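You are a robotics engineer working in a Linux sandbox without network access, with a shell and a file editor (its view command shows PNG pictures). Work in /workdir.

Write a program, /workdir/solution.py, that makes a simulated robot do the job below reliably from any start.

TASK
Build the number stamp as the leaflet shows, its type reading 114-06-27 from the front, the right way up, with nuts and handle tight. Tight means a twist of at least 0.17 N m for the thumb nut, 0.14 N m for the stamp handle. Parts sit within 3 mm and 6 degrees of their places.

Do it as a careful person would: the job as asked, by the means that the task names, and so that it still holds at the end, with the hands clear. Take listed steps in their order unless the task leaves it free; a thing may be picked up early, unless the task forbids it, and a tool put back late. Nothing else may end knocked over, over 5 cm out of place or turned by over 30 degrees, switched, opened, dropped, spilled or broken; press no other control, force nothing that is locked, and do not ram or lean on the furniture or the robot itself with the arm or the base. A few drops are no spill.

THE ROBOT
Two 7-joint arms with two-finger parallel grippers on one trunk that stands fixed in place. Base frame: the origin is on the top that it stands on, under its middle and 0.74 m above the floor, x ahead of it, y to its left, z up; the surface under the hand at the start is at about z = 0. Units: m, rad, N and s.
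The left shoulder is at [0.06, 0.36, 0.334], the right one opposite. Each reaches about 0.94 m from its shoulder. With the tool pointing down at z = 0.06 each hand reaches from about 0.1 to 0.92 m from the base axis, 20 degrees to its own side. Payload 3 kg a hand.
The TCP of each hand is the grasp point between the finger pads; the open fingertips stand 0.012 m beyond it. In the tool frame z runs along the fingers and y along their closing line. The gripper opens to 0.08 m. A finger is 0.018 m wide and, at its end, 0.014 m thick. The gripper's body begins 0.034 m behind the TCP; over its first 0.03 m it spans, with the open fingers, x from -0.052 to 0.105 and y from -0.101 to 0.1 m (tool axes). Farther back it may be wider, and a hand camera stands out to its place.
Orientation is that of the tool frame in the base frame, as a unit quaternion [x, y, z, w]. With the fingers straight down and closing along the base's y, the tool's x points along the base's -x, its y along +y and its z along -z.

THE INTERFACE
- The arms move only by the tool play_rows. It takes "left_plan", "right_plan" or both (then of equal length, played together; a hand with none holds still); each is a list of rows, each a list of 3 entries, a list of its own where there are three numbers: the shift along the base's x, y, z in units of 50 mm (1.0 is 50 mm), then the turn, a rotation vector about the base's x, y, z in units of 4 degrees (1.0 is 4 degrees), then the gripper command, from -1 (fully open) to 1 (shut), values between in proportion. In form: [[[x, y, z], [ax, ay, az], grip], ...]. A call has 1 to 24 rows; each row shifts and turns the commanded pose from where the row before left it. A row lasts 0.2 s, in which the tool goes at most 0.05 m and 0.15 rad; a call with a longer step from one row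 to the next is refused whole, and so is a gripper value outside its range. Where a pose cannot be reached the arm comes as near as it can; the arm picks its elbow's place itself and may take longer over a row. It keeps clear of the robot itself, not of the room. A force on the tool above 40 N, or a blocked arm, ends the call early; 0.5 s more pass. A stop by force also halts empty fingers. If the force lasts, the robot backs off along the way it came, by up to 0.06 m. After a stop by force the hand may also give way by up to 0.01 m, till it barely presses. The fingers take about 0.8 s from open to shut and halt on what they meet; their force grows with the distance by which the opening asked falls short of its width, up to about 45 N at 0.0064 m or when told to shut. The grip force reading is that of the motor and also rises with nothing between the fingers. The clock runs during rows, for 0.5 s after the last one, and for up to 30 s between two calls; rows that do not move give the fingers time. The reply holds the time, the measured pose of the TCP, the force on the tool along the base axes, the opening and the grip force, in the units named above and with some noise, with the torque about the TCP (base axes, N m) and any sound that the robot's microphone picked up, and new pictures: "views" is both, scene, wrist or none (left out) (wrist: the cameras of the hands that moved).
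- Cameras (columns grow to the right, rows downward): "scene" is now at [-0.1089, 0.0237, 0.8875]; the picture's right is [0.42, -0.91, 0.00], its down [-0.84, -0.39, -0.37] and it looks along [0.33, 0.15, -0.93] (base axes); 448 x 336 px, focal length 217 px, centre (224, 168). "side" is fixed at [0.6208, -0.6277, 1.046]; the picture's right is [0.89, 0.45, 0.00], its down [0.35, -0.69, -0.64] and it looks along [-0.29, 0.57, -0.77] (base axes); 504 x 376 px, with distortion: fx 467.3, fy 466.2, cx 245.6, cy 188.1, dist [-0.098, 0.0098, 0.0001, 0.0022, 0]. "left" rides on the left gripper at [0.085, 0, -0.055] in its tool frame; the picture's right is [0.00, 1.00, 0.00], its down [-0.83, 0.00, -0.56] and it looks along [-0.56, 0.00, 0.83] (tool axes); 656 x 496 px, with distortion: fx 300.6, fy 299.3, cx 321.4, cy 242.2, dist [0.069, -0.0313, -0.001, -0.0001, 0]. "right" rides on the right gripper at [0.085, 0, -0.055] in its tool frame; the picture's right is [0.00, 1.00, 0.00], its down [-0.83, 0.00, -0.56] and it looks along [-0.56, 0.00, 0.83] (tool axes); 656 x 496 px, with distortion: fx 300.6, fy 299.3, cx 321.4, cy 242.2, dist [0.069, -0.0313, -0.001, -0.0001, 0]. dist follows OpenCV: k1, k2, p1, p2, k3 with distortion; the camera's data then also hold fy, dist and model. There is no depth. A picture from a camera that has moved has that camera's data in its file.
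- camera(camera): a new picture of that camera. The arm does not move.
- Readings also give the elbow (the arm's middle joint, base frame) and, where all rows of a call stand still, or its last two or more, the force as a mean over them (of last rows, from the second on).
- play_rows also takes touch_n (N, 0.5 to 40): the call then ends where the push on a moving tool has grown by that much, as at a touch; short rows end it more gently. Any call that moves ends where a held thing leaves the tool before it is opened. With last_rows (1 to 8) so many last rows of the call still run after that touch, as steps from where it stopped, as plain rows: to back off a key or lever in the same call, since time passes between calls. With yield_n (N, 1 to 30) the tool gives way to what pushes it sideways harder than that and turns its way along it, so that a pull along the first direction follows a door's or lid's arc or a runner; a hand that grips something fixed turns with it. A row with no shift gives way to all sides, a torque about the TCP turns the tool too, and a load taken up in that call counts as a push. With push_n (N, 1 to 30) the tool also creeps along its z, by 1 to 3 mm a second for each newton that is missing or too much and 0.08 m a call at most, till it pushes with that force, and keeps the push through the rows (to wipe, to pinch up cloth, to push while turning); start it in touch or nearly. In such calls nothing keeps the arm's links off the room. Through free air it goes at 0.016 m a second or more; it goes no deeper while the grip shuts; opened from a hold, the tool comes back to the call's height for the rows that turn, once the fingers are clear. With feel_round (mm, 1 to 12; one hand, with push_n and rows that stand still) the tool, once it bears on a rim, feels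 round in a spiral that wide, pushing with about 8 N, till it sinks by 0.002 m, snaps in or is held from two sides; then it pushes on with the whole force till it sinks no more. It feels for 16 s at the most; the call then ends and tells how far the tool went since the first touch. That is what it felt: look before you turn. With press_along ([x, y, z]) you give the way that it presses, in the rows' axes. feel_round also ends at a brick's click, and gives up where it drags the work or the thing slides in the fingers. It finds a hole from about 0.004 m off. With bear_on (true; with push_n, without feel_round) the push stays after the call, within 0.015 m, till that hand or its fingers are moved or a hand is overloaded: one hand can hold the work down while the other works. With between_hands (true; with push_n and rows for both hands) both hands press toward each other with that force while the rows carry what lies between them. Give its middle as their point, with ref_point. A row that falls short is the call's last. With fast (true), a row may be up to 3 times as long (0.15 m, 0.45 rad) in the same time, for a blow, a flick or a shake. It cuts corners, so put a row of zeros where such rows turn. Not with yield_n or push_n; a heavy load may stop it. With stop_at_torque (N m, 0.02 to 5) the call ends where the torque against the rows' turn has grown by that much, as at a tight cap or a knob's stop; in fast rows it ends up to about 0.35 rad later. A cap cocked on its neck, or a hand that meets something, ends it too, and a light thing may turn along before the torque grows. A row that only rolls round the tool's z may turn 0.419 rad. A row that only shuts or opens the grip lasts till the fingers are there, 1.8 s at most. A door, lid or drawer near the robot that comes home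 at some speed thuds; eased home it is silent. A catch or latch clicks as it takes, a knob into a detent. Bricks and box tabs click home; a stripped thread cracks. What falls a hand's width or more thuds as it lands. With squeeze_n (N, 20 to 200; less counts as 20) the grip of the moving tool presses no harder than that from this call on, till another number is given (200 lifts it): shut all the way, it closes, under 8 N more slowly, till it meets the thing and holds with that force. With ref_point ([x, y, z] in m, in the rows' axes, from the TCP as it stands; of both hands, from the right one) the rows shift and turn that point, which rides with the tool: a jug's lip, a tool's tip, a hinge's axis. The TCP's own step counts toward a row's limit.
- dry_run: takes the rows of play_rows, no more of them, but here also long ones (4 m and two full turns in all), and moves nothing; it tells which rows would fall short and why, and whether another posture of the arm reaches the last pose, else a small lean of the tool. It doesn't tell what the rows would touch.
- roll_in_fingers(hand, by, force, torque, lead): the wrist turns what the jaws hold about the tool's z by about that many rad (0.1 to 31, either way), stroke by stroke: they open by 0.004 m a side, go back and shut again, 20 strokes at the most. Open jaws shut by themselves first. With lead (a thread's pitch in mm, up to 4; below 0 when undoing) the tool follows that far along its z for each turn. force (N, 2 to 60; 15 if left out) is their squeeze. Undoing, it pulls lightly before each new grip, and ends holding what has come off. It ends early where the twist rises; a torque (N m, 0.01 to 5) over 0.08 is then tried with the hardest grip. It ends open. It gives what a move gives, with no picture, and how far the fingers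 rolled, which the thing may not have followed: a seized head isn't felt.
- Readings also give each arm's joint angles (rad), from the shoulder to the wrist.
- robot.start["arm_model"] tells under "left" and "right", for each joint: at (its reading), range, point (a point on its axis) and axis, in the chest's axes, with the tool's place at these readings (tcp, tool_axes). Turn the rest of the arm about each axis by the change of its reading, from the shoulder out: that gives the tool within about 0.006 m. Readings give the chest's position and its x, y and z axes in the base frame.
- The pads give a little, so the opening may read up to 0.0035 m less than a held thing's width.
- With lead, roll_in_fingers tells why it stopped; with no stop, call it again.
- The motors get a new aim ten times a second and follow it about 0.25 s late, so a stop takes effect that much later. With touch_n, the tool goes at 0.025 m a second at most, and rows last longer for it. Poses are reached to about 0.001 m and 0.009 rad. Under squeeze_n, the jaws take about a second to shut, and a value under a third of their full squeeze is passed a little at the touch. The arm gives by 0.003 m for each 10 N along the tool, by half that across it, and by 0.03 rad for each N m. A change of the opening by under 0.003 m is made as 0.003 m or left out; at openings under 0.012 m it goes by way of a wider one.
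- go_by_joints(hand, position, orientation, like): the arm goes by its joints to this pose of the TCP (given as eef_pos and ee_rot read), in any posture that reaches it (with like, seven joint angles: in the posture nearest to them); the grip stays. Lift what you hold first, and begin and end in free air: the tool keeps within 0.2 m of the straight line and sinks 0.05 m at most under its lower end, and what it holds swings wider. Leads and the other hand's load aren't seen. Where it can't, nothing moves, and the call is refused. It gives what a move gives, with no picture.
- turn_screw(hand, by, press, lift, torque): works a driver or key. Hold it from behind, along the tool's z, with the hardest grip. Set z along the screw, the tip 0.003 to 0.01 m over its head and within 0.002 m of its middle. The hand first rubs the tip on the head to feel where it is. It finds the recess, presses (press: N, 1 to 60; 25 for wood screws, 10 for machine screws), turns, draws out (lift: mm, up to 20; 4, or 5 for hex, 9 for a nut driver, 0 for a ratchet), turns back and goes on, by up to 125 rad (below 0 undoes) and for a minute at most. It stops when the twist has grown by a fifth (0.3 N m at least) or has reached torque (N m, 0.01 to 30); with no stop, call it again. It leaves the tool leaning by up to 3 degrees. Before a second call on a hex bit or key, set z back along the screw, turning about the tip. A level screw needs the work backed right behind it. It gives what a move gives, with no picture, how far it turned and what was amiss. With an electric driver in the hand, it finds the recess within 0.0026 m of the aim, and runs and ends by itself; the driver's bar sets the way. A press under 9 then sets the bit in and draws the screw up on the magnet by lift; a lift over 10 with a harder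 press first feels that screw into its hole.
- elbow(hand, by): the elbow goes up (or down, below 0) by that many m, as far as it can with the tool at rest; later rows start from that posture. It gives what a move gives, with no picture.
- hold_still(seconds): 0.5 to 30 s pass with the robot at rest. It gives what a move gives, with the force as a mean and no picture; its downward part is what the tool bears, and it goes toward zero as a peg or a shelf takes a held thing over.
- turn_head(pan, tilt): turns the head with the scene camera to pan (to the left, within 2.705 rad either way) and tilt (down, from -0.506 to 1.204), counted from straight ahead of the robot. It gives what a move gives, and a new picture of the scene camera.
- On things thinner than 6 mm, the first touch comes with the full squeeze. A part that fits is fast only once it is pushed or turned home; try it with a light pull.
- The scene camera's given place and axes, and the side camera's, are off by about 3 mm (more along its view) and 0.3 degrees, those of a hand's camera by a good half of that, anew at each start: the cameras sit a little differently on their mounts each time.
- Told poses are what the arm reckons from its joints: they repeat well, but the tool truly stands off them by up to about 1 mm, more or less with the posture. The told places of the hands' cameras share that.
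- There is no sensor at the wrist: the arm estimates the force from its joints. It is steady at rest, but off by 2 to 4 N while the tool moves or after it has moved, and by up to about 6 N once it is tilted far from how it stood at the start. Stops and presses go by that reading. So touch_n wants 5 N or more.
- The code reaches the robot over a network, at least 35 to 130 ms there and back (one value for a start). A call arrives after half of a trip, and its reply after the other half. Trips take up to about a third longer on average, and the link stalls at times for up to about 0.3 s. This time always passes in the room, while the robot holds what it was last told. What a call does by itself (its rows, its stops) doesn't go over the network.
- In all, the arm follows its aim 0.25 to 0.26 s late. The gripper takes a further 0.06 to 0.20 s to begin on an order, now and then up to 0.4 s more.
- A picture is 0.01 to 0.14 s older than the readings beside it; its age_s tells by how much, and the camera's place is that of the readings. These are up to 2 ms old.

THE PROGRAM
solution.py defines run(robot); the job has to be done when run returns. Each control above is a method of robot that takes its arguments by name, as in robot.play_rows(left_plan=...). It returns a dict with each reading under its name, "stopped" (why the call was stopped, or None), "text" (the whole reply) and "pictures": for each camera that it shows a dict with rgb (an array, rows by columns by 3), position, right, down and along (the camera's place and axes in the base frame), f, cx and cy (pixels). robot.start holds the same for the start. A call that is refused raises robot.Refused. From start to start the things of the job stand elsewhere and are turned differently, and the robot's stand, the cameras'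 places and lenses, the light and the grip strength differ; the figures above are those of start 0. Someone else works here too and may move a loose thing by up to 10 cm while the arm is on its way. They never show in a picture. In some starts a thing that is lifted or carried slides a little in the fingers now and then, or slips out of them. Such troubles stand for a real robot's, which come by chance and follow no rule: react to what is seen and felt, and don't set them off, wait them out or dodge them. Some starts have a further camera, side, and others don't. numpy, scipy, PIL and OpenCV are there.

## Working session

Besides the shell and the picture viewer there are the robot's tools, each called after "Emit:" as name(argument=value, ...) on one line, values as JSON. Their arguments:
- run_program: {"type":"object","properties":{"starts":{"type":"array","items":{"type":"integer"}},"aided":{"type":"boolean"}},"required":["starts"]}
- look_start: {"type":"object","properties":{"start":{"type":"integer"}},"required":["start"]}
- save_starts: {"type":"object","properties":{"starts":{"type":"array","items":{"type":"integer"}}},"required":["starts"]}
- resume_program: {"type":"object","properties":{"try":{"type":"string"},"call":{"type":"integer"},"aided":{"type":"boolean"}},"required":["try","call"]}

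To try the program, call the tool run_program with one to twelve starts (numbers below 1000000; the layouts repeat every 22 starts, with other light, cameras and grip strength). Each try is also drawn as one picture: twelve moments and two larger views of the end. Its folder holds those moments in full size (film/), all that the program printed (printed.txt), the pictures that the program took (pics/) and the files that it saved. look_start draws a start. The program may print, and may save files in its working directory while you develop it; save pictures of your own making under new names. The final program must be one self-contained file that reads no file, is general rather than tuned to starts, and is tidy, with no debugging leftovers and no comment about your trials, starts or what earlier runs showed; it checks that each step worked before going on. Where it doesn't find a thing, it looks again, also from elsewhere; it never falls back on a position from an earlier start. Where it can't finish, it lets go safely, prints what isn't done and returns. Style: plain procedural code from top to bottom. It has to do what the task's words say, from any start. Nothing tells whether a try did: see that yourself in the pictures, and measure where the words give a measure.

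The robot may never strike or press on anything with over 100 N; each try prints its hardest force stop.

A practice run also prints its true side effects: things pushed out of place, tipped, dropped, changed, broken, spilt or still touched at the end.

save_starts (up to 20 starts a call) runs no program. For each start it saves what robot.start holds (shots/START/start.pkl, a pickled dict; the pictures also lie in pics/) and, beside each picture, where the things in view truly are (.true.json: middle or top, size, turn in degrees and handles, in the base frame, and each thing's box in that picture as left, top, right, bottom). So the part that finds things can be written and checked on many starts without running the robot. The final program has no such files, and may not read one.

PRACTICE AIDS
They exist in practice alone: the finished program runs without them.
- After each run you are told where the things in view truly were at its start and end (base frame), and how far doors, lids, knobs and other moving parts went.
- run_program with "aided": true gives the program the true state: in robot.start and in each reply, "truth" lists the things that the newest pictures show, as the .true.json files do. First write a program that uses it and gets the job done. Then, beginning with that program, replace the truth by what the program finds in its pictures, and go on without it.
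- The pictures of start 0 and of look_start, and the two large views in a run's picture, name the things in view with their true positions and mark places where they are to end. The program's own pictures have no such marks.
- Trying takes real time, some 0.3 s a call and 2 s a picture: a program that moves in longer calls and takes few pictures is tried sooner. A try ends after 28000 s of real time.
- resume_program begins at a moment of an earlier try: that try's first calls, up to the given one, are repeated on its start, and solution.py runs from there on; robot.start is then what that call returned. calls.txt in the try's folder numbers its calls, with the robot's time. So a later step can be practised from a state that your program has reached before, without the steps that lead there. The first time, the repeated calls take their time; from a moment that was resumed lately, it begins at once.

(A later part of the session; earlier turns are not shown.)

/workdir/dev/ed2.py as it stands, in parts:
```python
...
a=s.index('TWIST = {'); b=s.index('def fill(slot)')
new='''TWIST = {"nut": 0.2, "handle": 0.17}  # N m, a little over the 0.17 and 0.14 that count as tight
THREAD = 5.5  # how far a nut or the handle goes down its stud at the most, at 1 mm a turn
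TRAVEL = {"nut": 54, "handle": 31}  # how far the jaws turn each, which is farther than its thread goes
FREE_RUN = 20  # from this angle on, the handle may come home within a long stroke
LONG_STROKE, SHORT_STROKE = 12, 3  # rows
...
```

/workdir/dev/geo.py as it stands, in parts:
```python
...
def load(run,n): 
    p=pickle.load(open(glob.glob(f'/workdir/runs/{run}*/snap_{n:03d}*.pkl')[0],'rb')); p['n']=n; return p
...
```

Emit:
run_program(starts=[203,208,209,210,211,212,213,214,215,216,217,218])

```text
start 203: the program ran to its end; ended at 1278 s after 1178 calls; force stops 0; side effects: none; picture: runs/059_start203/film.png
truly, at the start (base frame, m): stamp frame middle [0.185, -0.592, 0.023], turned -96.0 degrees; number type middle [0.204, 0.084, 0.023], turned -97.0 degrees; number type middle [0.254, 0.031, 0.023], turned -97.0 degrees; number type middle [0.138, -0.001, 0.023], turned -97.0 degrees; dash type middle [0.266, 0.123, 0.023], turned -97.0 degrees; number type middle [0.154, 0.136, 0.023], turned -97.0 degrees; number type middle [0.193, -0.008, 0.023], turned -97.0 degrees; dash type middle [0.143, 0.045, 0.023], turned -97.0 degrees; number type middle [0.26, 0.077, 0.023], turned -97.0 degrees; number type middle [0.21, 0.129, 0.023], turned -97.0 degrees; stamp cover middle [0.298, -0.512, 0.02], turned -89.0 degrees; thumb nut middle [0.331, -0.296, 0.008], turned 95.0 degrees; thumb nut middle [0.384, -0.399, 0.008], turned -116.0 degrees; stamp handle middle [0.439, -0.517, 0.018], turned -73.0 degrees; stamp leaflet middle [0.519, -0.095, 0.133], turned -71.0 degrees; cover rest middle [0.298, -0.512, 0.006], turned -89.0 degrees
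truly, at the end (base frame, m): stamp frame middle [0.238, -0.2, 0.04], turned -90.0 degrees; number type middle [0.244, -0.127, 0.033], turned -90.0 degrees; number type middle [0.245, -0.145, 0.033], turned -90.0 degrees; number type middle [0.245, -0.163, 0.033], turned -90.0 degrees; dash type middle [0.245, -0.236, 0.033], turned -90.0 degrees; number type middle [0.245, -0.199, 0.033], turned -90.0 degrees; number type middle [0.245, -0.217, 0.033], turned -90.0 degrees; dash type middle [0.245, -0.181, 0.033], turned -90.0 degrees; number type middle [0.246, -0.253, 0.033], turned -90.0 degrees; number type middle [0.246, -0.271, 0.033], turned -90.0 degrees; stamp cover middle [0.245, -0.2, 0.058], turned -90.0 degrees; thumb nut middle [0.246, -0.3, 0.064], turned -55.0 degrees; thumb nut middle [0.244, -0.1, 0.064], turned 43.0 degrees; stamp handle middle [0.245, -0.2, 0.078], turned -161.0 degrees
The stamp is built and reads 114-06-27.

start 208: the program ran to its end; ended at 948 s after 751 calls; force stops 0; side effects: none; picture: runs/059_start208/film.png
truly, at the start (base frame, m): stamp frame middle [0.328, -0.046, 0.023], turned -72.0 degrees; number type middle [0.313, 0.285, 0.023], turned -80.0 degrees; number type middle [0.376, 0.249, 0.023], turned -80.0 degrees; number type middle [0.274, 0.185, 0.023], turned -80.0 degrees; dash type middle [0.361, 0.34, 0.023], turned -80.0 degrees; number type middle [0.25, 0.321, 0.023], turned -80.0 degrees; number type middle [0.329, 0.195, 0.023], turned -80.0 degrees; dash type middle [0.266, 0.231, 0.023], turned -80.0 degrees; number type middle [0.369, 0.295, 0.023], turned -80.0 degrees; number type middle [0.306, 0.331, 0.023], turned -80.0 degrees; stamp cover middle [0.137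, -0.153, 0.008], turned 97.0 degrees; thumb nut middle [0.428, -0.142, 0.008], turned 8.0 degrees; thumb nut middle [0.391, -0.263, 0.008], turned -125.0 degrees; stamp handle middle [0.469, -0.24, 0.018], turned -78.0 degrees; stamp leaflet middle [0.58, 0.035, 0.133], turned -86.0 degrees; spare type middle [0.384, 0.204, 0.023], turned -80.0 degrees
truly, at the end (base frame, m): stamp frame middle [0.238, -0.001, 0.04], turned -90.0 degrees; number type middle [0.244, 0.072, 0.033], turned -90.0 degrees; number type middle [0.245, 0.054, 0.033], turned -89.0 degrees; number type middle [0.245, 0.035, 0.033], turned -90.0 degrees; dash type middle [0.245, -0.037, 0.033], turned -90.0 degrees; number type middle [0.245, -0.001, 0.033], turned -89.0 degrees; number type middle [0.245, -0.019, 0.033], turned -90.0 degrees; dash type middle [0.245, 0.017, 0.033], turned -90.0 degrees; number type middle [0.245, -0.055, 0.033], turned -90.0 degrees; number type middle [0.246, -0.073, 0.033], turned -90.0 degrees; stamp cover middle [0.245, 0.0, 0.058], turned 90.0 degrees; thumb nut middle [0.244, 0.099, 0.064], turned 180.0 degrees; thumb nut middle [0.246, -0.101, 0.064], turned -25.0 degrees; stamp handle middle [0.245, 0.0, 0.078], turned -105.0 degrees
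The stamp is built and reads 114-06-27.

start 209: the program ran to its end; ended at 2016 s after 1232 calls; force stops 0; side effects: none; picture: runs/059_start209/film.png
truly, at the start (base frame, m): stamp frame middle [0.184, -0.245, 0.023], turned 96.0 degrees; number type middle [0.263, 0.294, 0.023], turned -74.0 degrees; number type middle [0.329, 0.265, 0.023], turned -74.0 degrees; number type middle [0.235, 0.19, 0.023], turned -74.0 degrees; dash type middle [0.304, 0.353, 0.023], turned -74.0 degrees; number type middle [0.196, 0.322, 0.023], turned -74.0 degrees; number type middle [0.288, 0.205, 0.023], turned -74.0 degrees; dash type middle [0.222, 0.234, 0.023], turned -74.0 degrees; number type middle [0.316, 0.309, 0.023], turned -74.0 degrees; number type middle [0.25, 0.338, 0.023], turned -74.0 degrees; stamp cover middle [0.3, -0.294, 0.02], turned -79.0 degrees; thumb nut middle [0.375, -0.114, 0.008], turned 68.0 degrees; thumb nut middle [0.404, -0.235, 0.008], turned -79.0 degrees; stamp handle middle [0.398, -0.313, 0.018], turned 28.0 degrees; stamp leaflet middle [0.573, -0.047, 0.133], turned -90.0 degrees; spare type middle [0.342, 0.221, 0.023], turned -74.0 degrees
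truly, at the end (base frame, m): stamp frame middle [0.238, -0.001, 0.04], turned -90.0 degrees; number type middle [0.244, 0.071, 0.033], turned -90.0 degrees; number type middle [0.244, 0.053, 0.033], turned -90.0 degrees; number type middle [0.244, 0.035, 0.033], turned -90.0 degrees; dash type middle [0.244, -0.037, 0.033], turned -90.0 degrees; number type middle [0.244, -0.001, 0.033], turned -90.0 degrees; number type middle [0.244, -0.019, 0.033], turned -90.0 degrees; dash type middle [0.244, 0.017, 0.033], turned -90.0 degrees; number type middle [0.244, -0.055, 0.033], turned -90.0 degrees; number type middle [0.245, -0.073, 0.033], turned -90.0 degrees; stamp cover middle [0.244, 0.0, 0.058], turned -90.0 degrees; thumb nut middle [0.244, 0.099, 0.064], turned -107.0 degrees; thumb nut middle [0.245, -0.101, 0.064], turned -83.0 degrees; stamp handle middle [0.244, 0.0, 0.078], turned -60.0 degrees
The stamp is built and reads 114-06-27.

start 210: the program ran to its end; ended at 941 s after 730 calls; force stops 0; side effects: none; picture: runs/059_start210/film.png
truly, at the start (base frame, m): stamp frame middle [0.119, -0.09, 0.023], turned 92.0 degrees; number type middle [0.334, 0.402, 0.023], turned -93.0 degrees; number type middle [0.387, 0.353, 0.023], turned -93.0 degrees; number type middle [0.273, 0.314, 0.023], turned -93.0 degrees; dash type middle [0.393, 0.445, 0.023], turned -93.0 degrees; number type middle [0.281, 0.452, 0.023], turned -93.0 degrees; number type middle [0.329, 0.31, 0.023], turned -93.0 degrees; dash type middle [0.276, 0.36, 0.023], turned -93.0 degrees; number type middle [0.39, 0.399, 0.023], turned -93.0 degrees; number type middle [0.337, 0.448, 0.023], turned -93.0 degrees; stamp cover middle [0.432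, -0.295, 0.008], turned -86.0 degrees; thumb nut middle [0.32, 0.021, 0.008], turned -85.0 degrees; thumb nut middle [0.337, -0.088, 0.008], turned 146.0 degrees; stamp handle middle [0.302, -0.343, 0.018], turned 105.0 degrees; stamp leaflet middle [0.552, 0.147, 0.133], turned -91.0 degrees; spare type middle [0.332, 0.356, 0.023], turned -93.0 degrees
truly, at the end (base frame, m): stamp frame middle [0.238, 0.099, 0.04], turned -90.0 degrees; number type middle [0.245, 0.172, 0.033], turned -90.0 degrees; number type middle [0.245, 0.154, 0.033], turned -90.0 degrees; number type middle [0.245, 0.135, 0.033], turned -90.0 degrees; dash type middle [0.246, 0.063, 0.033], turned -90.0 degrees; number type middle [0.245, 0.099, 0.033], turned -90.0 degrees; number type middle [0.245, 0.081, 0.033], turned -90.0 degrees; dash type middle [0.245, 0.117, 0.033], turned -90.0 degrees; number type middle [0.246, 0.045, 0.033], turned -90.0 degrees; number type middle [0.246, 0.027, 0.033], turned -90.0 degrees; stamp cover middle [0.244, 0.099, 0.058], turned 90.0 degrees; thumb nut middle [0.246, -0.001, 0.064], turned 116.0 degrees; thumb nut middle [0.245, 0.199, 0.064], turned -32.0 degrees; stamp handle middle [0.244, 0.099, 0.078], turned 119.0 degrees
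The stamp is built and reads 114-06-27.

start 211: the program ran to its end; ended at 1001 s after 755 calls; force stops 0; side effects: none; picture: runs/059_start211/film.png
truly, at the start (base frame, m): stamp frame middle [0.32, -0.519, 0.023], turned -179.0 degrees; number type middle [0.347, 0.094, 0.023], turned -71.0 degrees; number type middle [0.415, 0.068, 0.023], turned -71.0 degrees; number type middle [0.323, -0.011, 0.023], turned -71.0 degrees; dash type middle [0.385, 0.156, 0.023], turned -71.0 degrees; number type middle [0.279, 0.12, 0.023], turned -71.0 degrees; number type middle [0.376, 0.007, 0.023], turned -71.0 degrees; dash type middle [0.309, 0.032, 0.023], turned -71.0 degrees; number type middle [0.4, 0.112, 0.023], turned -71.0 degrees; number type middle [0.332, 0.138, 0.023], turned -71.0 degrees; stamp cover middle [0.43, -0.313, 0.008], turned -97.0 degrees; thumb nut middle [0.299, -0.25, 0.008], turned 76.0 degrees; thumb nut middle [0.366, -0.272, 0.008], turned -54.0 degrees; stamp handle middle [0.36, -0.394, 0.018], turned -62.0 degrees; stamp leaflet middle [0.581, -0.205, 0.133], turned -92.0 degrees; cover rest middle [0.29, -0.39, 0.006], turned -90.0 degrees
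truly, at the end (base frame, m): stamp frame middle [0.238, -0.101, 0.04], turned -90.0 degrees; number type middle [0.245, -0.029, 0.033], turned -90.0 degrees; number type middle [0.244, -0.047, 0.033], turned -90.0 degrees; number type middle [0.244, -0.065, 0.033], turned -90.0 degrees; dash type middle [0.245, -0.137, 0.033], turned -89.0 degrees; number type middle [0.244, -0.101, 0.033], turned -90.0 degrees; number type middle [0.244, -0.119, 0.033], turned -90.0 degrees; dash type middle [0.244, -0.083, 0.033], turned -90.0 degrees; number type middle [0.245, -0.155, 0.033], turned -90.0 degrees; number type middle [0.245, -0.173, 0.033], turned -90.0 degrees; stamp cover middle [0.245, -0.1, 0.058], turned -90.0 degrees; thumb nut middle [0.245, -0.201, 0.064], turned 29.0 degrees; thumb nut middle [0.244, -0.001, 0.064], turned 53.0 degrees; stamp handle middle [0.245, -0.1, 0.078], turned -89.0 degrees
The stamp is built and reads 114-06-27.

start 212: the program ran to its end; ended at 911 s after 755 calls; force stops 0; side effects: none; picture: runs/059_start212/film.png
truly, at the start (base frame, m): stamp frame middle [0.132, -0.158, 0.023], turned 134.0 degrees; number type middle [0.306, 0.417, 0.023], turned -68.0 degrees; number type middle [0.375, 0.395, 0.023], turned -68.0 degrees; number type middle [0.288, 0.311, 0.023], turned -68.0 degrees; dash type middle [0.341, 0.48, 0.023], turned -68.0 degrees; number type middle [0.236, 0.439, 0.023], turned -68.0 degrees; number type middle [0.34, 0.331, 0.023], turned -68.0 degrees; dash type middle [0.271, 0.353, 0.023], turned -68.0 degrees; number type middle [0.358, 0.437, 0.023], turned -68.0 degrees; number type middle [0.289, 0.459, 0.023], turned -68.0 degrees; stamp cover middle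 [0.304, -0.132, 0.02], turned -89.0 degrees; thumb nut middle [0.4, 0.029, 0.008], turned 36.0 degrees; thumb nut middle [0.409, -0.023, 0.008], turned 1.0 degrees; stamp handle middle [0.461, -0.142, 0.018], turned -128.0 degrees; stamp leaflet middle [0.589, 0.162, 0.133], turned -93.0 degrees; spare type middle [0.392, 0.352, 0.023], turned -68.0 degrees
truly, at the end (base frame, m): stamp frame middle [0.238, 0.1, 0.04], turned -90.0 degrees; number type middle [0.244, 0.172, 0.033], turned -90.0 degrees; number type middle [0.244, 0.154, 0.033], turned -90.0 degrees; number type middle [0.245, 0.136, 0.033], turned -90.0 degrees; dash type middle [0.246, 0.064, 0.033], turned -90.0 degrees; number type middle [0.245, 0.1, 0.033], turned -90.0 degrees; number type middle [0.245, 0.082, 0.033], turned -90.0 degrees; dash type middle [0.245, 0.118, 0.033], turned -90.0 degrees; number type middle [0.246, 0.046, 0.033], turned -90.0 degrees; number type middle [0.246, 0.028, 0.033], turned -90.0 degrees; stamp cover middle [0.245, 0.1, 0.058], turned -90.0 degrees; thumb nut middle [0.244, 0.2, 0.064], turned -134.0 degrees; thumb nut middle [0.246, 0.0, 0.064], turned 115.0 degrees; stamp handle middle [0.245, 0.1, 0.078], turned -155.0 degrees
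The stamp is built and reads 114-06-27.

start 213: the program ran to its end; ended at 878 s after 716 calls; force stops 0; side effects: none; picture: runs/059_start213/film.png
truly, at the start (base frame, m): stamp frame middle [0.484, -0.459, 0.023], turned 70.0 degrees; number type middle [0.353, 0.191, 0.023], turned -107.0 degrees; number type middle [0.394, 0.131, 0.023], turned -107.0 degrees; number type middle [0.273, 0.119, 0.023], turned -107.0 degrees; dash type middle [0.42, 0.219, 0.023], turned -107.0 degrees; number type middle [0.313, 0.251, 0.023], turned -107.0 degrees; number type middle [0.327, 0.103, 0.023], turned -107.0 degrees; dash type middle [0.287, 0.163, 0.023], turned -107.0 degrees; number type middle [0.407, 0.175, 0.023], turned -107.0 degrees; number type middle [0.366, 0.235, 0.023], turned -107.0 degrees; stamp cover middle [0.226, -0.204, 0.012], turned 177.0 degrees; thumb nut middle [0.442, -0.14, 0.008], turned 116.0 degrees; thumb nut middle [0.359, -0.321, 0.008], turned -99.0 degrees; stamp handle middle [0.343, -0.462, 0.018], turned -154.0 degrees; stamp leaflet middle [0.591, 0.019, 0.133], turned -88.0 degrees; spare type middle [0.381, 0.087, 0.023], turned -107.0 degrees
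truly, at the end (base frame, m): stamp frame middle [0.238, -0.05, 0.04], turned -90.0 degrees; number type middle [0.245, 0.022, 0.033], turned -90.0 degrees; number type middle [0.245, 0.004, 0.033], turned -90.0 degrees; number type middle [0.245, -0.014, 0.033], turned -90.0 degrees; dash type middle [0.246, -0.086, 0.033], turned -90.0 degrees; number type middle [0.245, -0.05, 0.033], turned -90.0 degrees; number type middle [0.245, -0.068, 0.033], turned -90.0 degrees; dash type middle [0.245, -0.032, 0.033], turned -90.0 degrees; number type middle [0.246, -0.104, 0.033], turned -90.0 degrees; number type middle [0.246, -0.122, 0.033], turned -90.0 degrees; stamp cover middle [0.245, -0.051, 0.058], turned -90.0 degrees; thumb nut middle [0.244, 0.05, 0.064], turned -75.0 degrees; thumb nut middle [0.245, -0.15, 0.064], turned 11.0 degrees; stamp handle middle [0.245, -0.051, 0.078], turned -141.0 degrees
The stamp is built and reads 114-06-27.

start 214: the program ran to its end; ended at 825 s after 667 calls; force stops 0; side effects: none; picture: runs/059_start214/film.png
truly, at the start (base frame, m): stamp frame middle [0.035, -0.154, 0.023], turned 171.0 degrees; number type middle [0.294, 0.246, 0.023], turned -70.0 degrees; number type middle [0.362, 0.221, 0.023], turned -70.0 degrees; number type middle [0.272, 0.14, 0.023], turned -70.0 degrees; dash type middle [0.331, 0.308, 0.023], turned -70.0 degrees; number type middle [0.225, 0.27, 0.023], turned -70.0 degrees; number type middle [0.325, 0.159, 0.023], turned -70.0 degrees; dash type middle [0.257, 0.184, 0.023], turned -70.0 degrees; number type middle [0.346, 0.265, 0.023], turned -70.0 degrees; number type middle [0.278, 0.289, 0.023], turned -70.0 degrees; stamp cover middle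 [0.344, -0.023, 0.008], turned -85.0 degrees; thumb nut middle [0.271, -0.118, 0.008], turned -105.0 degrees; thumb nut middle [0.309, -0.236, 0.008], turned -76.0 degrees; stamp handle middle [0.281, -0.382, 0.018], turned 1.0 degrees; stamp leaflet middle [0.534, 0.027, 0.133], turned -92.0 degrees; spare type middle [0.377, 0.178, 0.023], turned -70.0 degrees
truly, at the end (base frame, m): stamp frame middle [0.188, 0.05, 0.04], turned -90.0 degrees; number type middle [0.194, 0.123, 0.033], turned -90.0 degrees; number type middle [0.195, 0.105, 0.033], turned -89.0 degrees; number type middle [0.195, 0.087, 0.033], turned -89.0 degrees; dash type middle [0.195, 0.015, 0.033], turned -90.0 degrees; number type middle [0.195, 0.051, 0.033], turned -89.0 degrees; number type middle [0.195, 0.033, 0.033], turned -90.0 degrees; dash type middle [0.195, 0.069, 0.033], turned -89.0 degrees; number type middle [0.196, -0.004, 0.033], turned -90.0 degrees; number type middle [0.196, -0.022, 0.033], turned -90.0 degrees; stamp cover middle [0.195, 0.05, 0.058], turned -90.0 degrees; thumb nut middle [0.194, 0.151, 0.064], turned 88.0 degrees; thumb nut middle [0.195, -0.049, 0.064], turned 36.0 degrees; stamp handle middle [0.195, 0.05, 0.078], turned -8.0 degrees
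The stamp is built and reads 114-06-27.

start 215: the program ran to its end; ended at 2163 s after 1397 calls; force stops 1, the hardest at 40 N; side effects: none; picture: runs/059_start215/film.png
truly, at the start (base frame, m): stamp frame middle [0.378, -0.035, 0.023], turned 116.0 degrees; number type middle [0.257, 0.336, 0.023], turned -97.0 degrees; number type middle [0.307, 0.284, 0.023], turned -97.0 degrees; number type middle [0.19, 0.252, 0.023], turned -97.0 degrees; dash type middle [0.318, 0.375, 0.023], turned -97.0 degrees; number type middle [0.207, 0.389, 0.023], turned -97.0 degrees; number type middle [0.246, 0.245, 0.023], turned -97.0 degrees; dash type middle [0.196, 0.297, 0.023], turned -97.0 degrees; number type middle [0.312, 0.329, 0.023], turned -97.0 degrees; number type middle [0.262, 0.382, 0.023], turned -97.0 degrees; stamp cover middle [0.183, -0.179, 0.015], turned -99.0 degrees; thumb nut middle [0.431, -0.19, 0.008], turned -76.0 degrees; thumb nut middle [0.402, -0.241, 0.008], turned -108.0 degrees; stamp handle middle [0.411, -0.322, 0.018], turned -147.0 degrees; stamp leaflet middle [0.594, 0.058, 0.133], turned -87.0 degrees; spare type middle [0.301, 0.238, 0.023], turned -97.0 degrees
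truly, at the end (base frame, m): stamp frame middle [0.238, -0.001, 0.04], turned -90.0 degrees; number type middle [0.246, 0.071, 0.033], turned -90.0 degrees; number type middle [0.245, 0.053, 0.033], turned -89.0 degrees; number type middle [0.245, 0.035, 0.033], turned -89.0 degrees; dash type middle [0.245, -0.037, 0.033], turned 90.0 degrees; number type middle [0.245, -0.001, 0.033], turned -89.0 degrees; number type middle [0.245, -0.019, 0.033], turned -89.0 degrees; dash type middle [0.245, 0.017, 0.033], turned -90.0 degrees; number type middle [0.245, -0.055, 0.033], turned -89.0 degrees; number type middle [0.245, -0.073, 0.033], turned -90.0 degrees; stamp cover middle [0.246, -0.001, 0.059], turned -90.0 degrees; thumb nut middle [0.246, 0.099, 0.064], turned 98.0 degrees; thumb nut middle [0.124, -0.286, 0.012], turned 45.0 degrees; stamp handle middle [0.411, -0.322, 0.018], turned -147.0 degrees
Not done: the nuts are not both tight, and the handle is not fitted.

start 216: the program ran to its end; ended at 979 s after 821 calls; force stops 0; side effects: none; picture: runs/059_start216/film.png
truly, at the start (base frame, m): stamp frame middle [0.208, -0.19, 0.023], turned -90.0 degrees; number type middle [0.299, 0.402, 0.023], turned -104.0 degrees; number type middle [0.341, 0.344, 0.023], turned -104.0 degrees; number type middle [0.221, 0.327, 0.023], turned -104.0 degrees; dash type middle [0.364, 0.433, 0.023], turned -104.0 degrees; number type middle [0.256, 0.461, 0.023], turned -104.0 degrees; number type middle [0.276, 0.313, 0.023], turned -104.0 degrees; dash type middle [0.233, 0.372, 0.023], turned -104.0 degrees; number type middle [0.353, 0.388, 0.023], turned -104.0 degrees; number type middle [0.31, 0.447, 0.023], turned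 -104.0 degrees; stamp cover middle [0.133, -0.086, 0.008], turned -100.0 degrees; thumb nut middle [0.334, -0.012, 0.008], turned -61.0 degrees; thumb nut middle [0.424, -0.036, 0.008], turned -67.0 degrees; stamp handle middle [0.231, -0.381, 0.018], turned -145.0 degrees; stamp leaflet middle [0.581, 0.164, 0.133], turned -84.0 degrees; spare type middle [0.244, 0.416, 0.023], turned -104.0 degrees
truly, at the end (base frame, m): stamp frame middle [0.238, 0.099, 0.04], turned -90.0 degrees; number type middle [0.245, 0.171, 0.033], turned -90.0 degrees; number type middle [0.245, 0.153, 0.033], turned -90.0 degrees; number type middle [0.245, 0.135, 0.033], turned -90.0 degrees; dash type middle [0.245, 0.063, 0.033], turned -90.0 degrees; number type middle [0.245, 0.099, 0.033], turned -89.0 degrees; number type middle [0.245, 0.081, 0.033], turned -90.0 degrees; dash type middle [0.245, 0.117, 0.033], turned -90.0 degrees; number type middle [0.246, 0.045, 0.033], turned -90.0 degrees; number type middle [0.246, 0.027, 0.033], turned -90.0 degrees; stamp cover middle [0.245, 0.099, 0.058], turned -89.0 degrees; thumb nut middle [0.246, -0.001, 0.064], turned 49.0 degrees; thumb nut middle [0.245, 0.199, 0.064], turned 99.0 degrees; stamp handle middle [0.245, 0.099, 0.078], turned -173.0 degrees
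The stamp is built and reads 114-06-27.

start 217: the program ran to its end; ended at 1032 s after 798 calls; force stops 0; side effects: none; picture: runs/059_start217/film.png
truly, at the start (base frame, m): stamp frame middle [0.132, -0.176, 0.023], turned 95.0 degrees; number type middle [0.267, 0.316, 0.023], turned -103.0 degrees; number type middle [0.311, 0.259, 0.023], turned -103.0 degrees; number type middle [0.191, 0.239, 0.023], turned -103.0 degrees; dash type middle [0.332, 0.348, 0.023], turned -103.0 degrees; number type middle [0.223, 0.374, 0.023], turned -103.0 degrees; number type middle [0.246, 0.227, 0.023], turned -103.0 degrees; dash type middle [0.202, 0.284, 0.023], turned -103.0 degrees; number type middle [0.321, 0.304, 0.023], turned -103.0 degrees; number type middle [0.277, 0.361, 0.023], turned -103.0 degrees; stamp cover middle [0.233, -0.267, 0.02], turned 83.0 degrees; thumb nut middle [0.43, -0.15, 0.008], turned 138.0 degrees; thumb nut middle [0.327, -0.177, 0.008], turned 130.0 degrees; stamp handle middle [0.446, -0.232, 0.018], turned -31.0 degrees; stamp leaflet middle [0.586, -0.111, 0.133], turned -92.0 degrees; spare type middle [0.3, 0.214, 0.023], turned -103.0 degrees
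truly, at the end (base frame, m): stamp frame middle [0.238, -0.001, 0.04], turned -90.0 degrees; number type middle [0.245, 0.072, 0.033], turned -90.0 degrees; number type middle [0.245, 0.054, 0.033], turned -90.0 degrees; number type middle [0.245, 0.036, 0.033], turned -90.0 degrees; dash type middle [0.245, -0.036, 0.033], turned -90.0 degrees; number type middle [0.245, 0.0, 0.033], turned -90.0 degrees; number type middle [0.245, -0.018, 0.033], turned -90.0 degrees; dash type middle [0.245, 0.018, 0.033], turned -90.0 degrees; number type middle [0.245, -0.054, 0.033], turned -90.0 degrees; number type middle [0.245, -0.072, 0.033], turned -90.0 degrees; stamp cover middle [0.245, -0.001, 0.058], turned 90.0 degrees; thumb nut middle [0.244, 0.099, 0.064], turned -50.0 degrees; thumb nut middle [0.245, -0.101, 0.064], turned -117.0 degrees; stamp handle middle [0.245, -0.001, 0.078], turned -58.0 degrees
The stamp is built and reads 114-06-27.

start 218: the program ran to its end; ended at 910 s after 740 calls; force stops 0; side effects: none; picture: runs/059_start218/film.png
truly, at the start (base frame, m): stamp frame middle [0.133, -0.09, 0.023], turned -111.0 degrees; number type middle [0.338, 0.383, 0.023], turned -57.0 degrees; number type middle [0.41, 0.375, 0.023], turned -57.0 degrees; number type middle [0.34, 0.276, 0.023], turned -57.0 degrees; dash type middle [0.36, 0.452, 0.023], turned -57.0 degrees; number type middle [0.266, 0.392, 0.023], turned -57.0 degrees; number type middle [0.387, 0.306, 0.023], turned -57.0 degrees; dash type middle [0.315, 0.314, 0.023], turned -57.0 degrees; number type middle [0.385, 0.413, 0.023], turned -57.0 degrees; number type middle [0.313, 0.422, 0.023], turned -57.0 degrees; stamp cover middle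 [0.46, -0.259, 0.008], turned 105.0 degrees; thumb nut middle [0.292, 0.07, 0.008], turned -46.0 degrees; thumb nut middle [0.294, -0.003, 0.008], turned 130.0 degrees; stamp handle middle [0.369, -0.133, 0.018], turned -91.0 degrees; stamp leaflet middle [0.588, 0.142, 0.133], turned -92.0 degrees; spare type middle [0.434, 0.336, 0.023], turned -57.0 degrees
truly, at the end (base frame, m): stamp frame middle [0.238, 0.1, 0.04], turned -90.0 degrees; number type middle [0.244, 0.172, 0.033], turned -90.0 degrees; number type middle [0.245, 0.154, 0.033], turned -90.0 degrees; number type middle [0.245, 0.136, 0.033], turned -90.0 degrees; dash type middle [0.246, 0.064, 0.033], turned -90.0 degrees; number type middle [0.245, 0.1, 0.033], turned -90.0 degrees; number type middle [0.245, 0.082, 0.033], turned -90.0 degrees; dash type middle [0.245, 0.118, 0.033], turned -90.0 degrees; number type middle [0.246, 0.046, 0.033], turned -90.0 degrees; number type middle [0.246, 0.028, 0.033], turned -90.0 degrees; stamp cover middle [0.244, 0.1, 0.058], turned -90.0 degrees; thumb nut middle [0.245, 0.2, 0.064], turned 106.0 degrees; thumb nut middle [0.246, 0.0, 0.064], turned -120.0 degrees; stamp handle middle [0.244, 0.1, 0.078], turned -118.0 degrees
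The stamp is built and reads 114-06-27.
```

View /workdir/runs/059_start215/film.png

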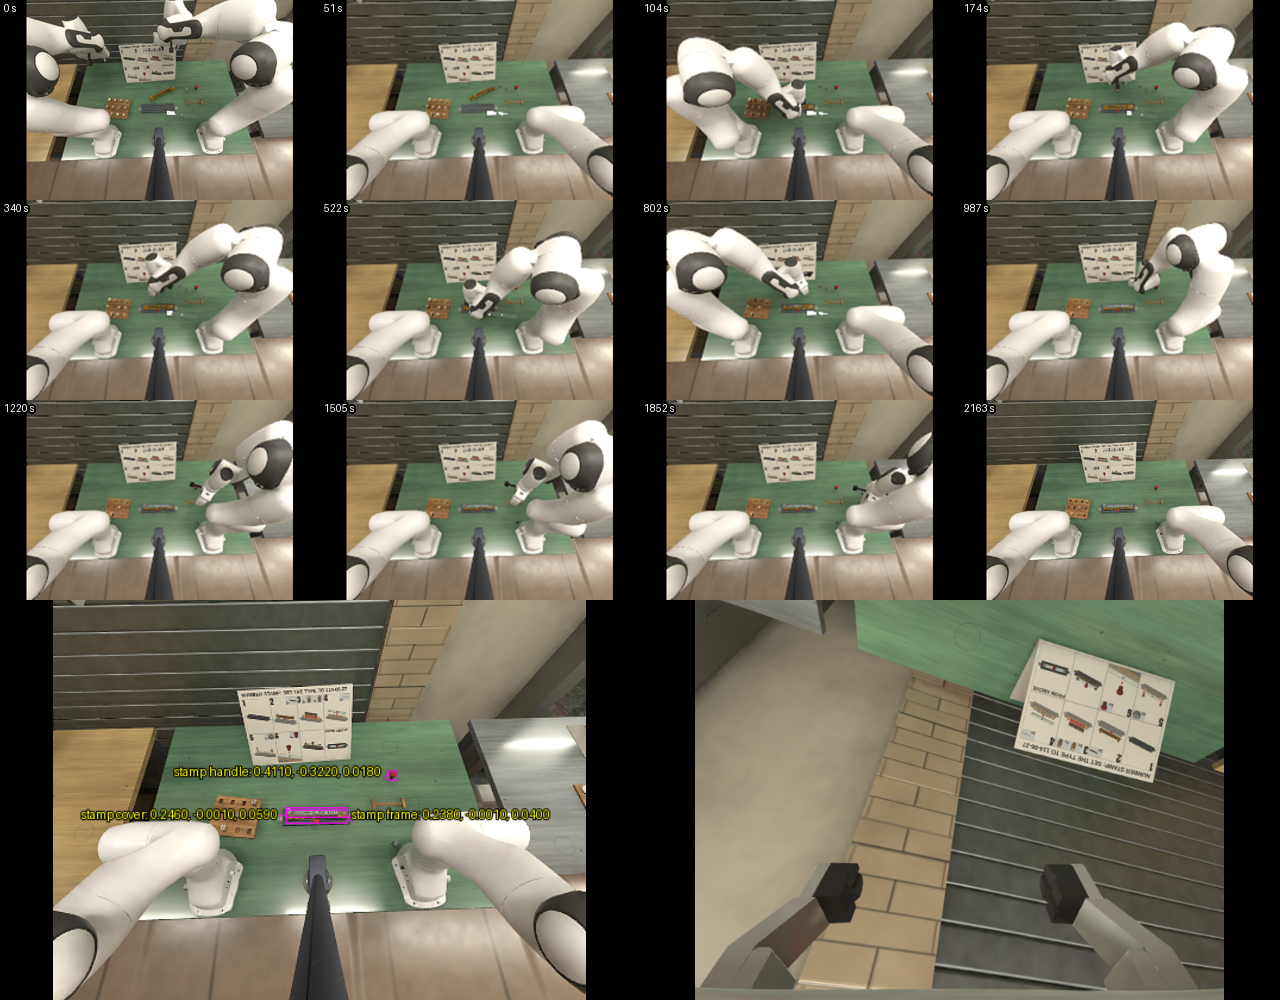

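```bash
cd /workdir; cat /tmp/seq.py; grep -n roll_in runs/059_start215/calls.txt; python - <<'E'
import json,glob,re
rows=[]
for f in glob.glob('/workdir/runs/059_start215/pics/*.json'):
    n,c=f.split('/')[-1][:-5].split('_'); d=json.load(open(f))
    rows.append((int(n),c,[round(x*1000) for x in d['position']]))
rows.sort()
print(len(rows)); print('; '.join(f'{n}{c[0]} {p}' for n,c,p in rows if n>900))
E
```

```text
import sys
ab={'play_rows':'p','go_by_joints':'J','camera':'C','dry_run':'d','roll_in_fingers':'R'}
L=[l.split() for l in open(sys.argv[1])]
t0=0;out=[];line=''
for l in L:
    t=float(l[1]); k=ab.get(l[3],l[3])
    if not line: line=f'{l[0]}@{t:.0f}: '
    line+= k+(f'{t-t0:.1f} ' if k in 'pJR' else ' ') if k!='d' else 'd'
    t0=t
    if k=='C' and len(line)>150 or len(line)>230: print(line); line=''
print(line)
744:744 1137.9 s roll_in_fingers
328
904l [231, 480, 399]; 906l [380, 300, 428]; 908l [381, 60, 429]; 910l [201, 150, 398]; 913l [159, 146, 204]; 916l [296, 66, 204]; 919l [297, 225, 204]; 921l [204, 66, 204]; 924l [309, 0, 204]; 926l [448, -80, 204]; 930r [178, -137, 207]; 932r [316, -216, 206]; 934r [315, -57, 206]; 936r [224, -216, 206]; 938r [186, 17, 207]; 940r [324, -63, 206]; 942r [324, 96, 206]; 945r [232, -63, 206]; 949l [314, 126, 204]; 951l [451, 48, 204]; 953l [451, 206, 204]; 955l [360, 47, 204]; 957l [309, 280, 204]; 959l [447, 200, 204]; 961l [165, 145, 204]; 964l [303, 66, 205]; 966l [303, 225, 204]; 968l [211, 66, 204]; 970l [317, 302, 204]; 972l [455, 224, 204]; 974l [455, 382, 204]; 976l [363, 224, 204]; 979l [314, 380, 204]; 981l [452, 301, 204]; 983l [452, 459, 204]; 985l [360, 301, 204]; 990r [308, -282, 206]; 992r [446, -361, 206]; 994r [322, -390, 207]; 997r [323, -232, 207]; 1000r [231, -231, 206]; 1003r [369, -311, 206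]; 1006r [322, -359, 207]; 1010r [323, -200, 206]; 1012r [230, -200, 206]; 1014r [369, -279, 207]; 1017r [320, -329, 206]; 1019r [320, -169, 206]; 1021r [229, -170, 206]; 1023r [366, -249, 206]; 1027l [309, 540, 204]; 1029l [447, 460, 204]; 1031l [314, 624, 204]; 1033l [452, 544, 205]; 1035l [452, 702, 204]; 1037l [360, 544, 205]; 1039l [331, 587, 204]; 1041l [468, 508, 204]; 1043l [468, 666, 205]; 1046l [377, 508, 204]; 1048l [317, 547, 204]; 1050l [455, 468, 204]; 1052l [453, 627, 204]; 1054l [363, 467, 204]; 1057r [308, -542, 206]; 1059r [446, -621, 206]; 1061r [286, -642, 207]; 1063r [424, -721, 207]; 1065r [423, -562, 207]; 1067r [332, -722, 206]; 1069r [175, -642, 207]; 1071r [313, -721, 206]; 1073r [313, -562, 206]; 1075r [222, -721, 206]; 1077r [308, -361, 206]; 1079r [446, -441, 206]; 1082r [447, -282, 206]; 1084r [354, -441, 206]; 1086r [138, -2, 206]; 1088r [276, -81, 207]; 1090r [154, -139, 206]; 1092r [292, -218, 207]; 1095r [291, -59, 207]; 1098r [201, -217, 207]; 1100r [38, 24, 207]; 1103r [175, -55, 207]; 1105r [176, 104, 206]; 1107r [84, -55, 206]; 1112l [277, 200, 204]; 1115l [323, 280, 204]; 1118l [159, 147, 204]; 1121l [296, 68, 204]; 1125l [297, 226, 204]; 1127l [205, 68, 204]; 1160l [315, 130, 204]; 1162l [315, 289, 204]; 1164l [224, 130, 204]; 1209l [361, 210, 204]; 1216r [276, -202, 206]; 1219r [322, -281, 207]; 1221r [286, -536, 206]; 1225r [287, -377, 207]; 1227r [332, -456, 207]; 1229r [337, -624, 231]; 1231r [290, -510, 207]; 1234r [290, -351, 207]; 1236r [335, -431, 206]; 1265r [342, -598, 231]; 1269l [277, 461, 204]; 1271l [277, 620, 204]; 1280l [156, 545, 205]; 1282l [294, 465, 204]; 1284l [293, 624, 204]; 1345l [201, 623, 204]; 1348l [290, 360, 204]; 1351l [290, 519, 204]; 1354l [336, 440, 204]; 1356l [341, 606, 228]; 1366l [160, 539, 205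]; 1368l [298, 459, 204]; 1370l [298, 618, 204]; 1391l [206, 460, 205]; 1396r [276, -622, 206]; 1398r [276, -462, 207]; 1402r [140, -629, 207]; 1404r [278, -708, 207]; 1406r [278, -549, 206]; 1408r [186, -709, 206]; 1412r [155, -551, 207]; 1414r [293, -630, 208]; 1416r [294, -472, 207]; 1418r [202, -631, 208]; 1420r [298, -496, 207]; 1423r [297, -338, 207]; 1441r [416, -408, 204]; 1461l [206, -495, 204]
```

```bash
cd /workdir; python /tmp/seq.py runs/059_start215/calls.txt | awk -F'@' '$1>700 && $1<830' ; python - <<'E'
import json,glob,cv2,numpy as np
rows=[]
for f in glob.glob('/workdir/runs/059_start215/pics/*.json'):
    n,c=f.split('/')[-1][:-5].split('_'); d=json.load(open(f))
    rows.append((int(n),c,d,f[:-5]+'.png'))
rows.sort(key=lambda r:r[0])
print('; '.join(f'{n}{c[0]} {[round(x*1000) for x in d["position"]]}' for n,c,d,_ in rows if 840<n<905))
P=np.array([0.124,-0.286,0.012]); ims=[]
for n,c,d,f in rows:
    if n<850: continue
    v=P-np.array(d['position']); z=v@d['along']
    if z<0.05: continue
    u=d['cx']+d['f']*(v@d['right'])/z; w=d['cy']+d['f']*(v@d['down'])/z
    if 40<u<616 and 40<w<456 and np.linalg.norm(v)<0.5:
        im=cv2.imread(f); crop=cv2.resize(cv2.getRectSubPix(im,(80,80),(u,w)),(200,200),interpolation=cv2.INTER_CUBIC)
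        cv2.putText(crop,f'{n}{c[0]}',(4,16),0,0.55,(0,255,255),2); ims.append(crop)
print(len(ims)); ims=ims[:28]
while len(ims)%7: ims.append(ims[0]*0)
cv2.imwrite('/tmp/a.png',np.vstack([np.hstack(ims[i:i+7]) for i in range(0,len(ims),7)]))
E
```

```text
748@1144: p3.4 p0.8 J2.1 J4.2 J2.7 J1.7 C dp2.0 C p1.3 p1.0 p1.4 p1.3 C p1.7 J2.3 J2.1 J3.0 J2.5 p1.5 C J3.0 C J3.6 C J7.9 C J2.6 C J2.1 J2.3 C J3.6 J1.4 C 
784@1210: J7.1 C J4.5 J4.8 C J2.4 J2.0 J1.5 dp1.1 C J4.5 C J8.1 C J3.1 C J4.1 C J5.2 C J5.9 C J2.4 C J2.5 C J2.2 J2.8 p2.1 C J2.4 C J1.9 C J2.8 C J7.1 C 
823@1288: J2.7 J1.7 C J3.2 J3.1 C J2.9 C J5.0 J3.9 C J6.2 C J3.8 J3.8 J2.6 C J3.0 C J3.7 C J4.1 C J4.4 C J3.1 C J3.9 C J5.0 C J4.7 J2.5 J2.4 C J5.8 C J3.5 C 
843l [319, -241, 86]; 848l [319, -241, 68]; 855r [193, -150, 207]; 857r [331, -229, 207]; 859r [331, -71, 206]; 861r [156, -142, 206]; 863r [294, -222, 207]; 866r [294, -63, 207]; 869r [202, -222, 206]; 871r [318, -392, 207]; 875r [318, -233, 206]; 884r [226, -234, 206]; 886r [364, -313, 207]; 888r [203, -31, 207]; 890r [341, -110, 206]; 892r [341, 48, 206]; 894r [249, -110, 207]; 896r [230, -482, 401]; 898r [379, -302, 431]; 900r [199, -172, 401]; 904l [231, 480, 399]
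43
```

View /tmp/a.png

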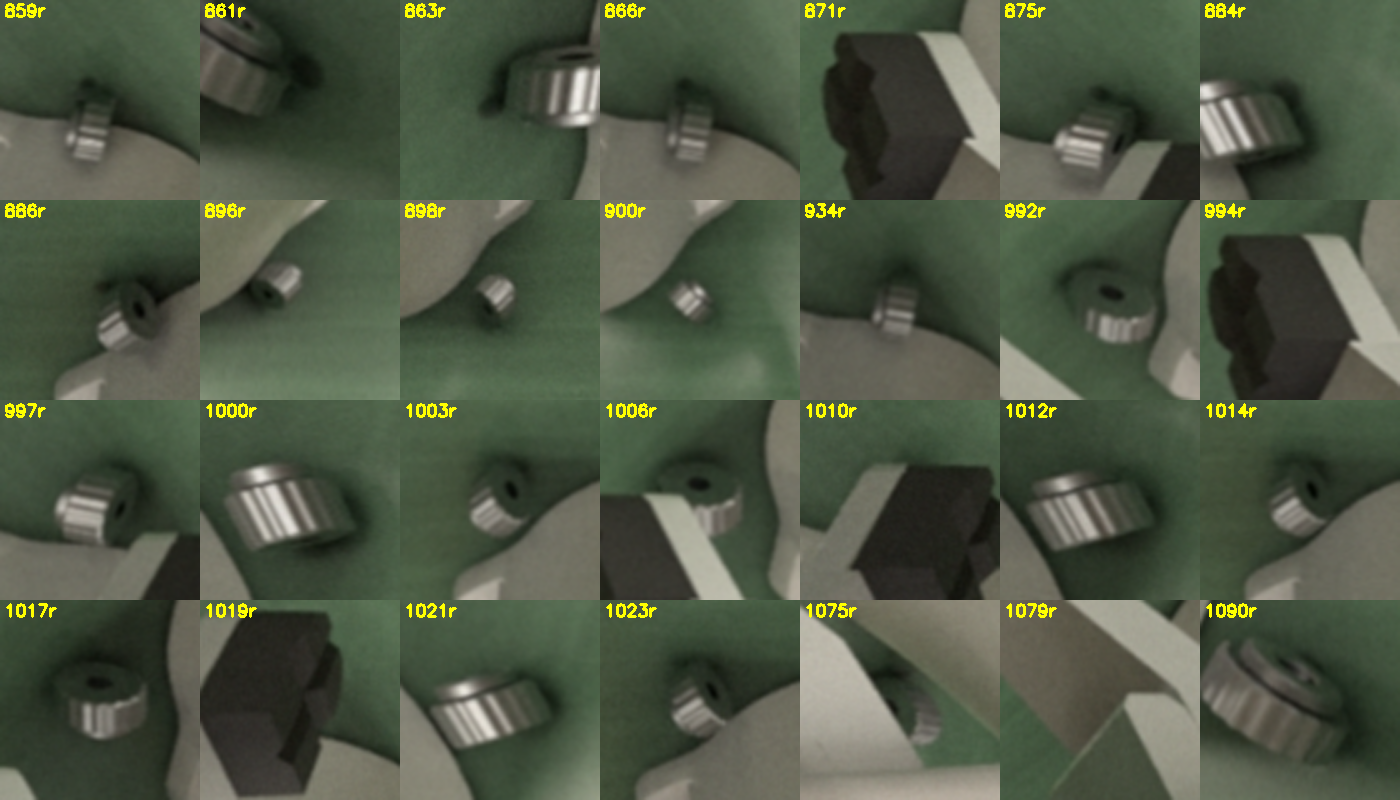

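```bash
cd /workdir; md5sum solution.py dev/solution_clean_v2.py; wc -l solution.py dev/p*.py; ls runs | tail -5; ls runs/059 | head -30
```

```text
e1344b5405f63950d85163dacb8650aa  solution.py
e1344b5405f63950d85163dacb8650aa  dev/solution_clean_v2.py
  2071 solution.py
   217 dev/p1_base.py
   248 dev/p2_motion.py
   156 dev/p3_vision.py
   179 dev/p4_parts.py
   180 dev/p5_find.py
   173 dev/p5b_hunt.py
   278 dev/p6_plan.py
   151 dev/p7_do.py
   367 dev/p8_hand.py
   157 dev/p9_job.py
  4177 total
059_start214
059_start215
059_start216
059_start217
059_start218ls: cannot access 'runs/059': No such file or directory
```

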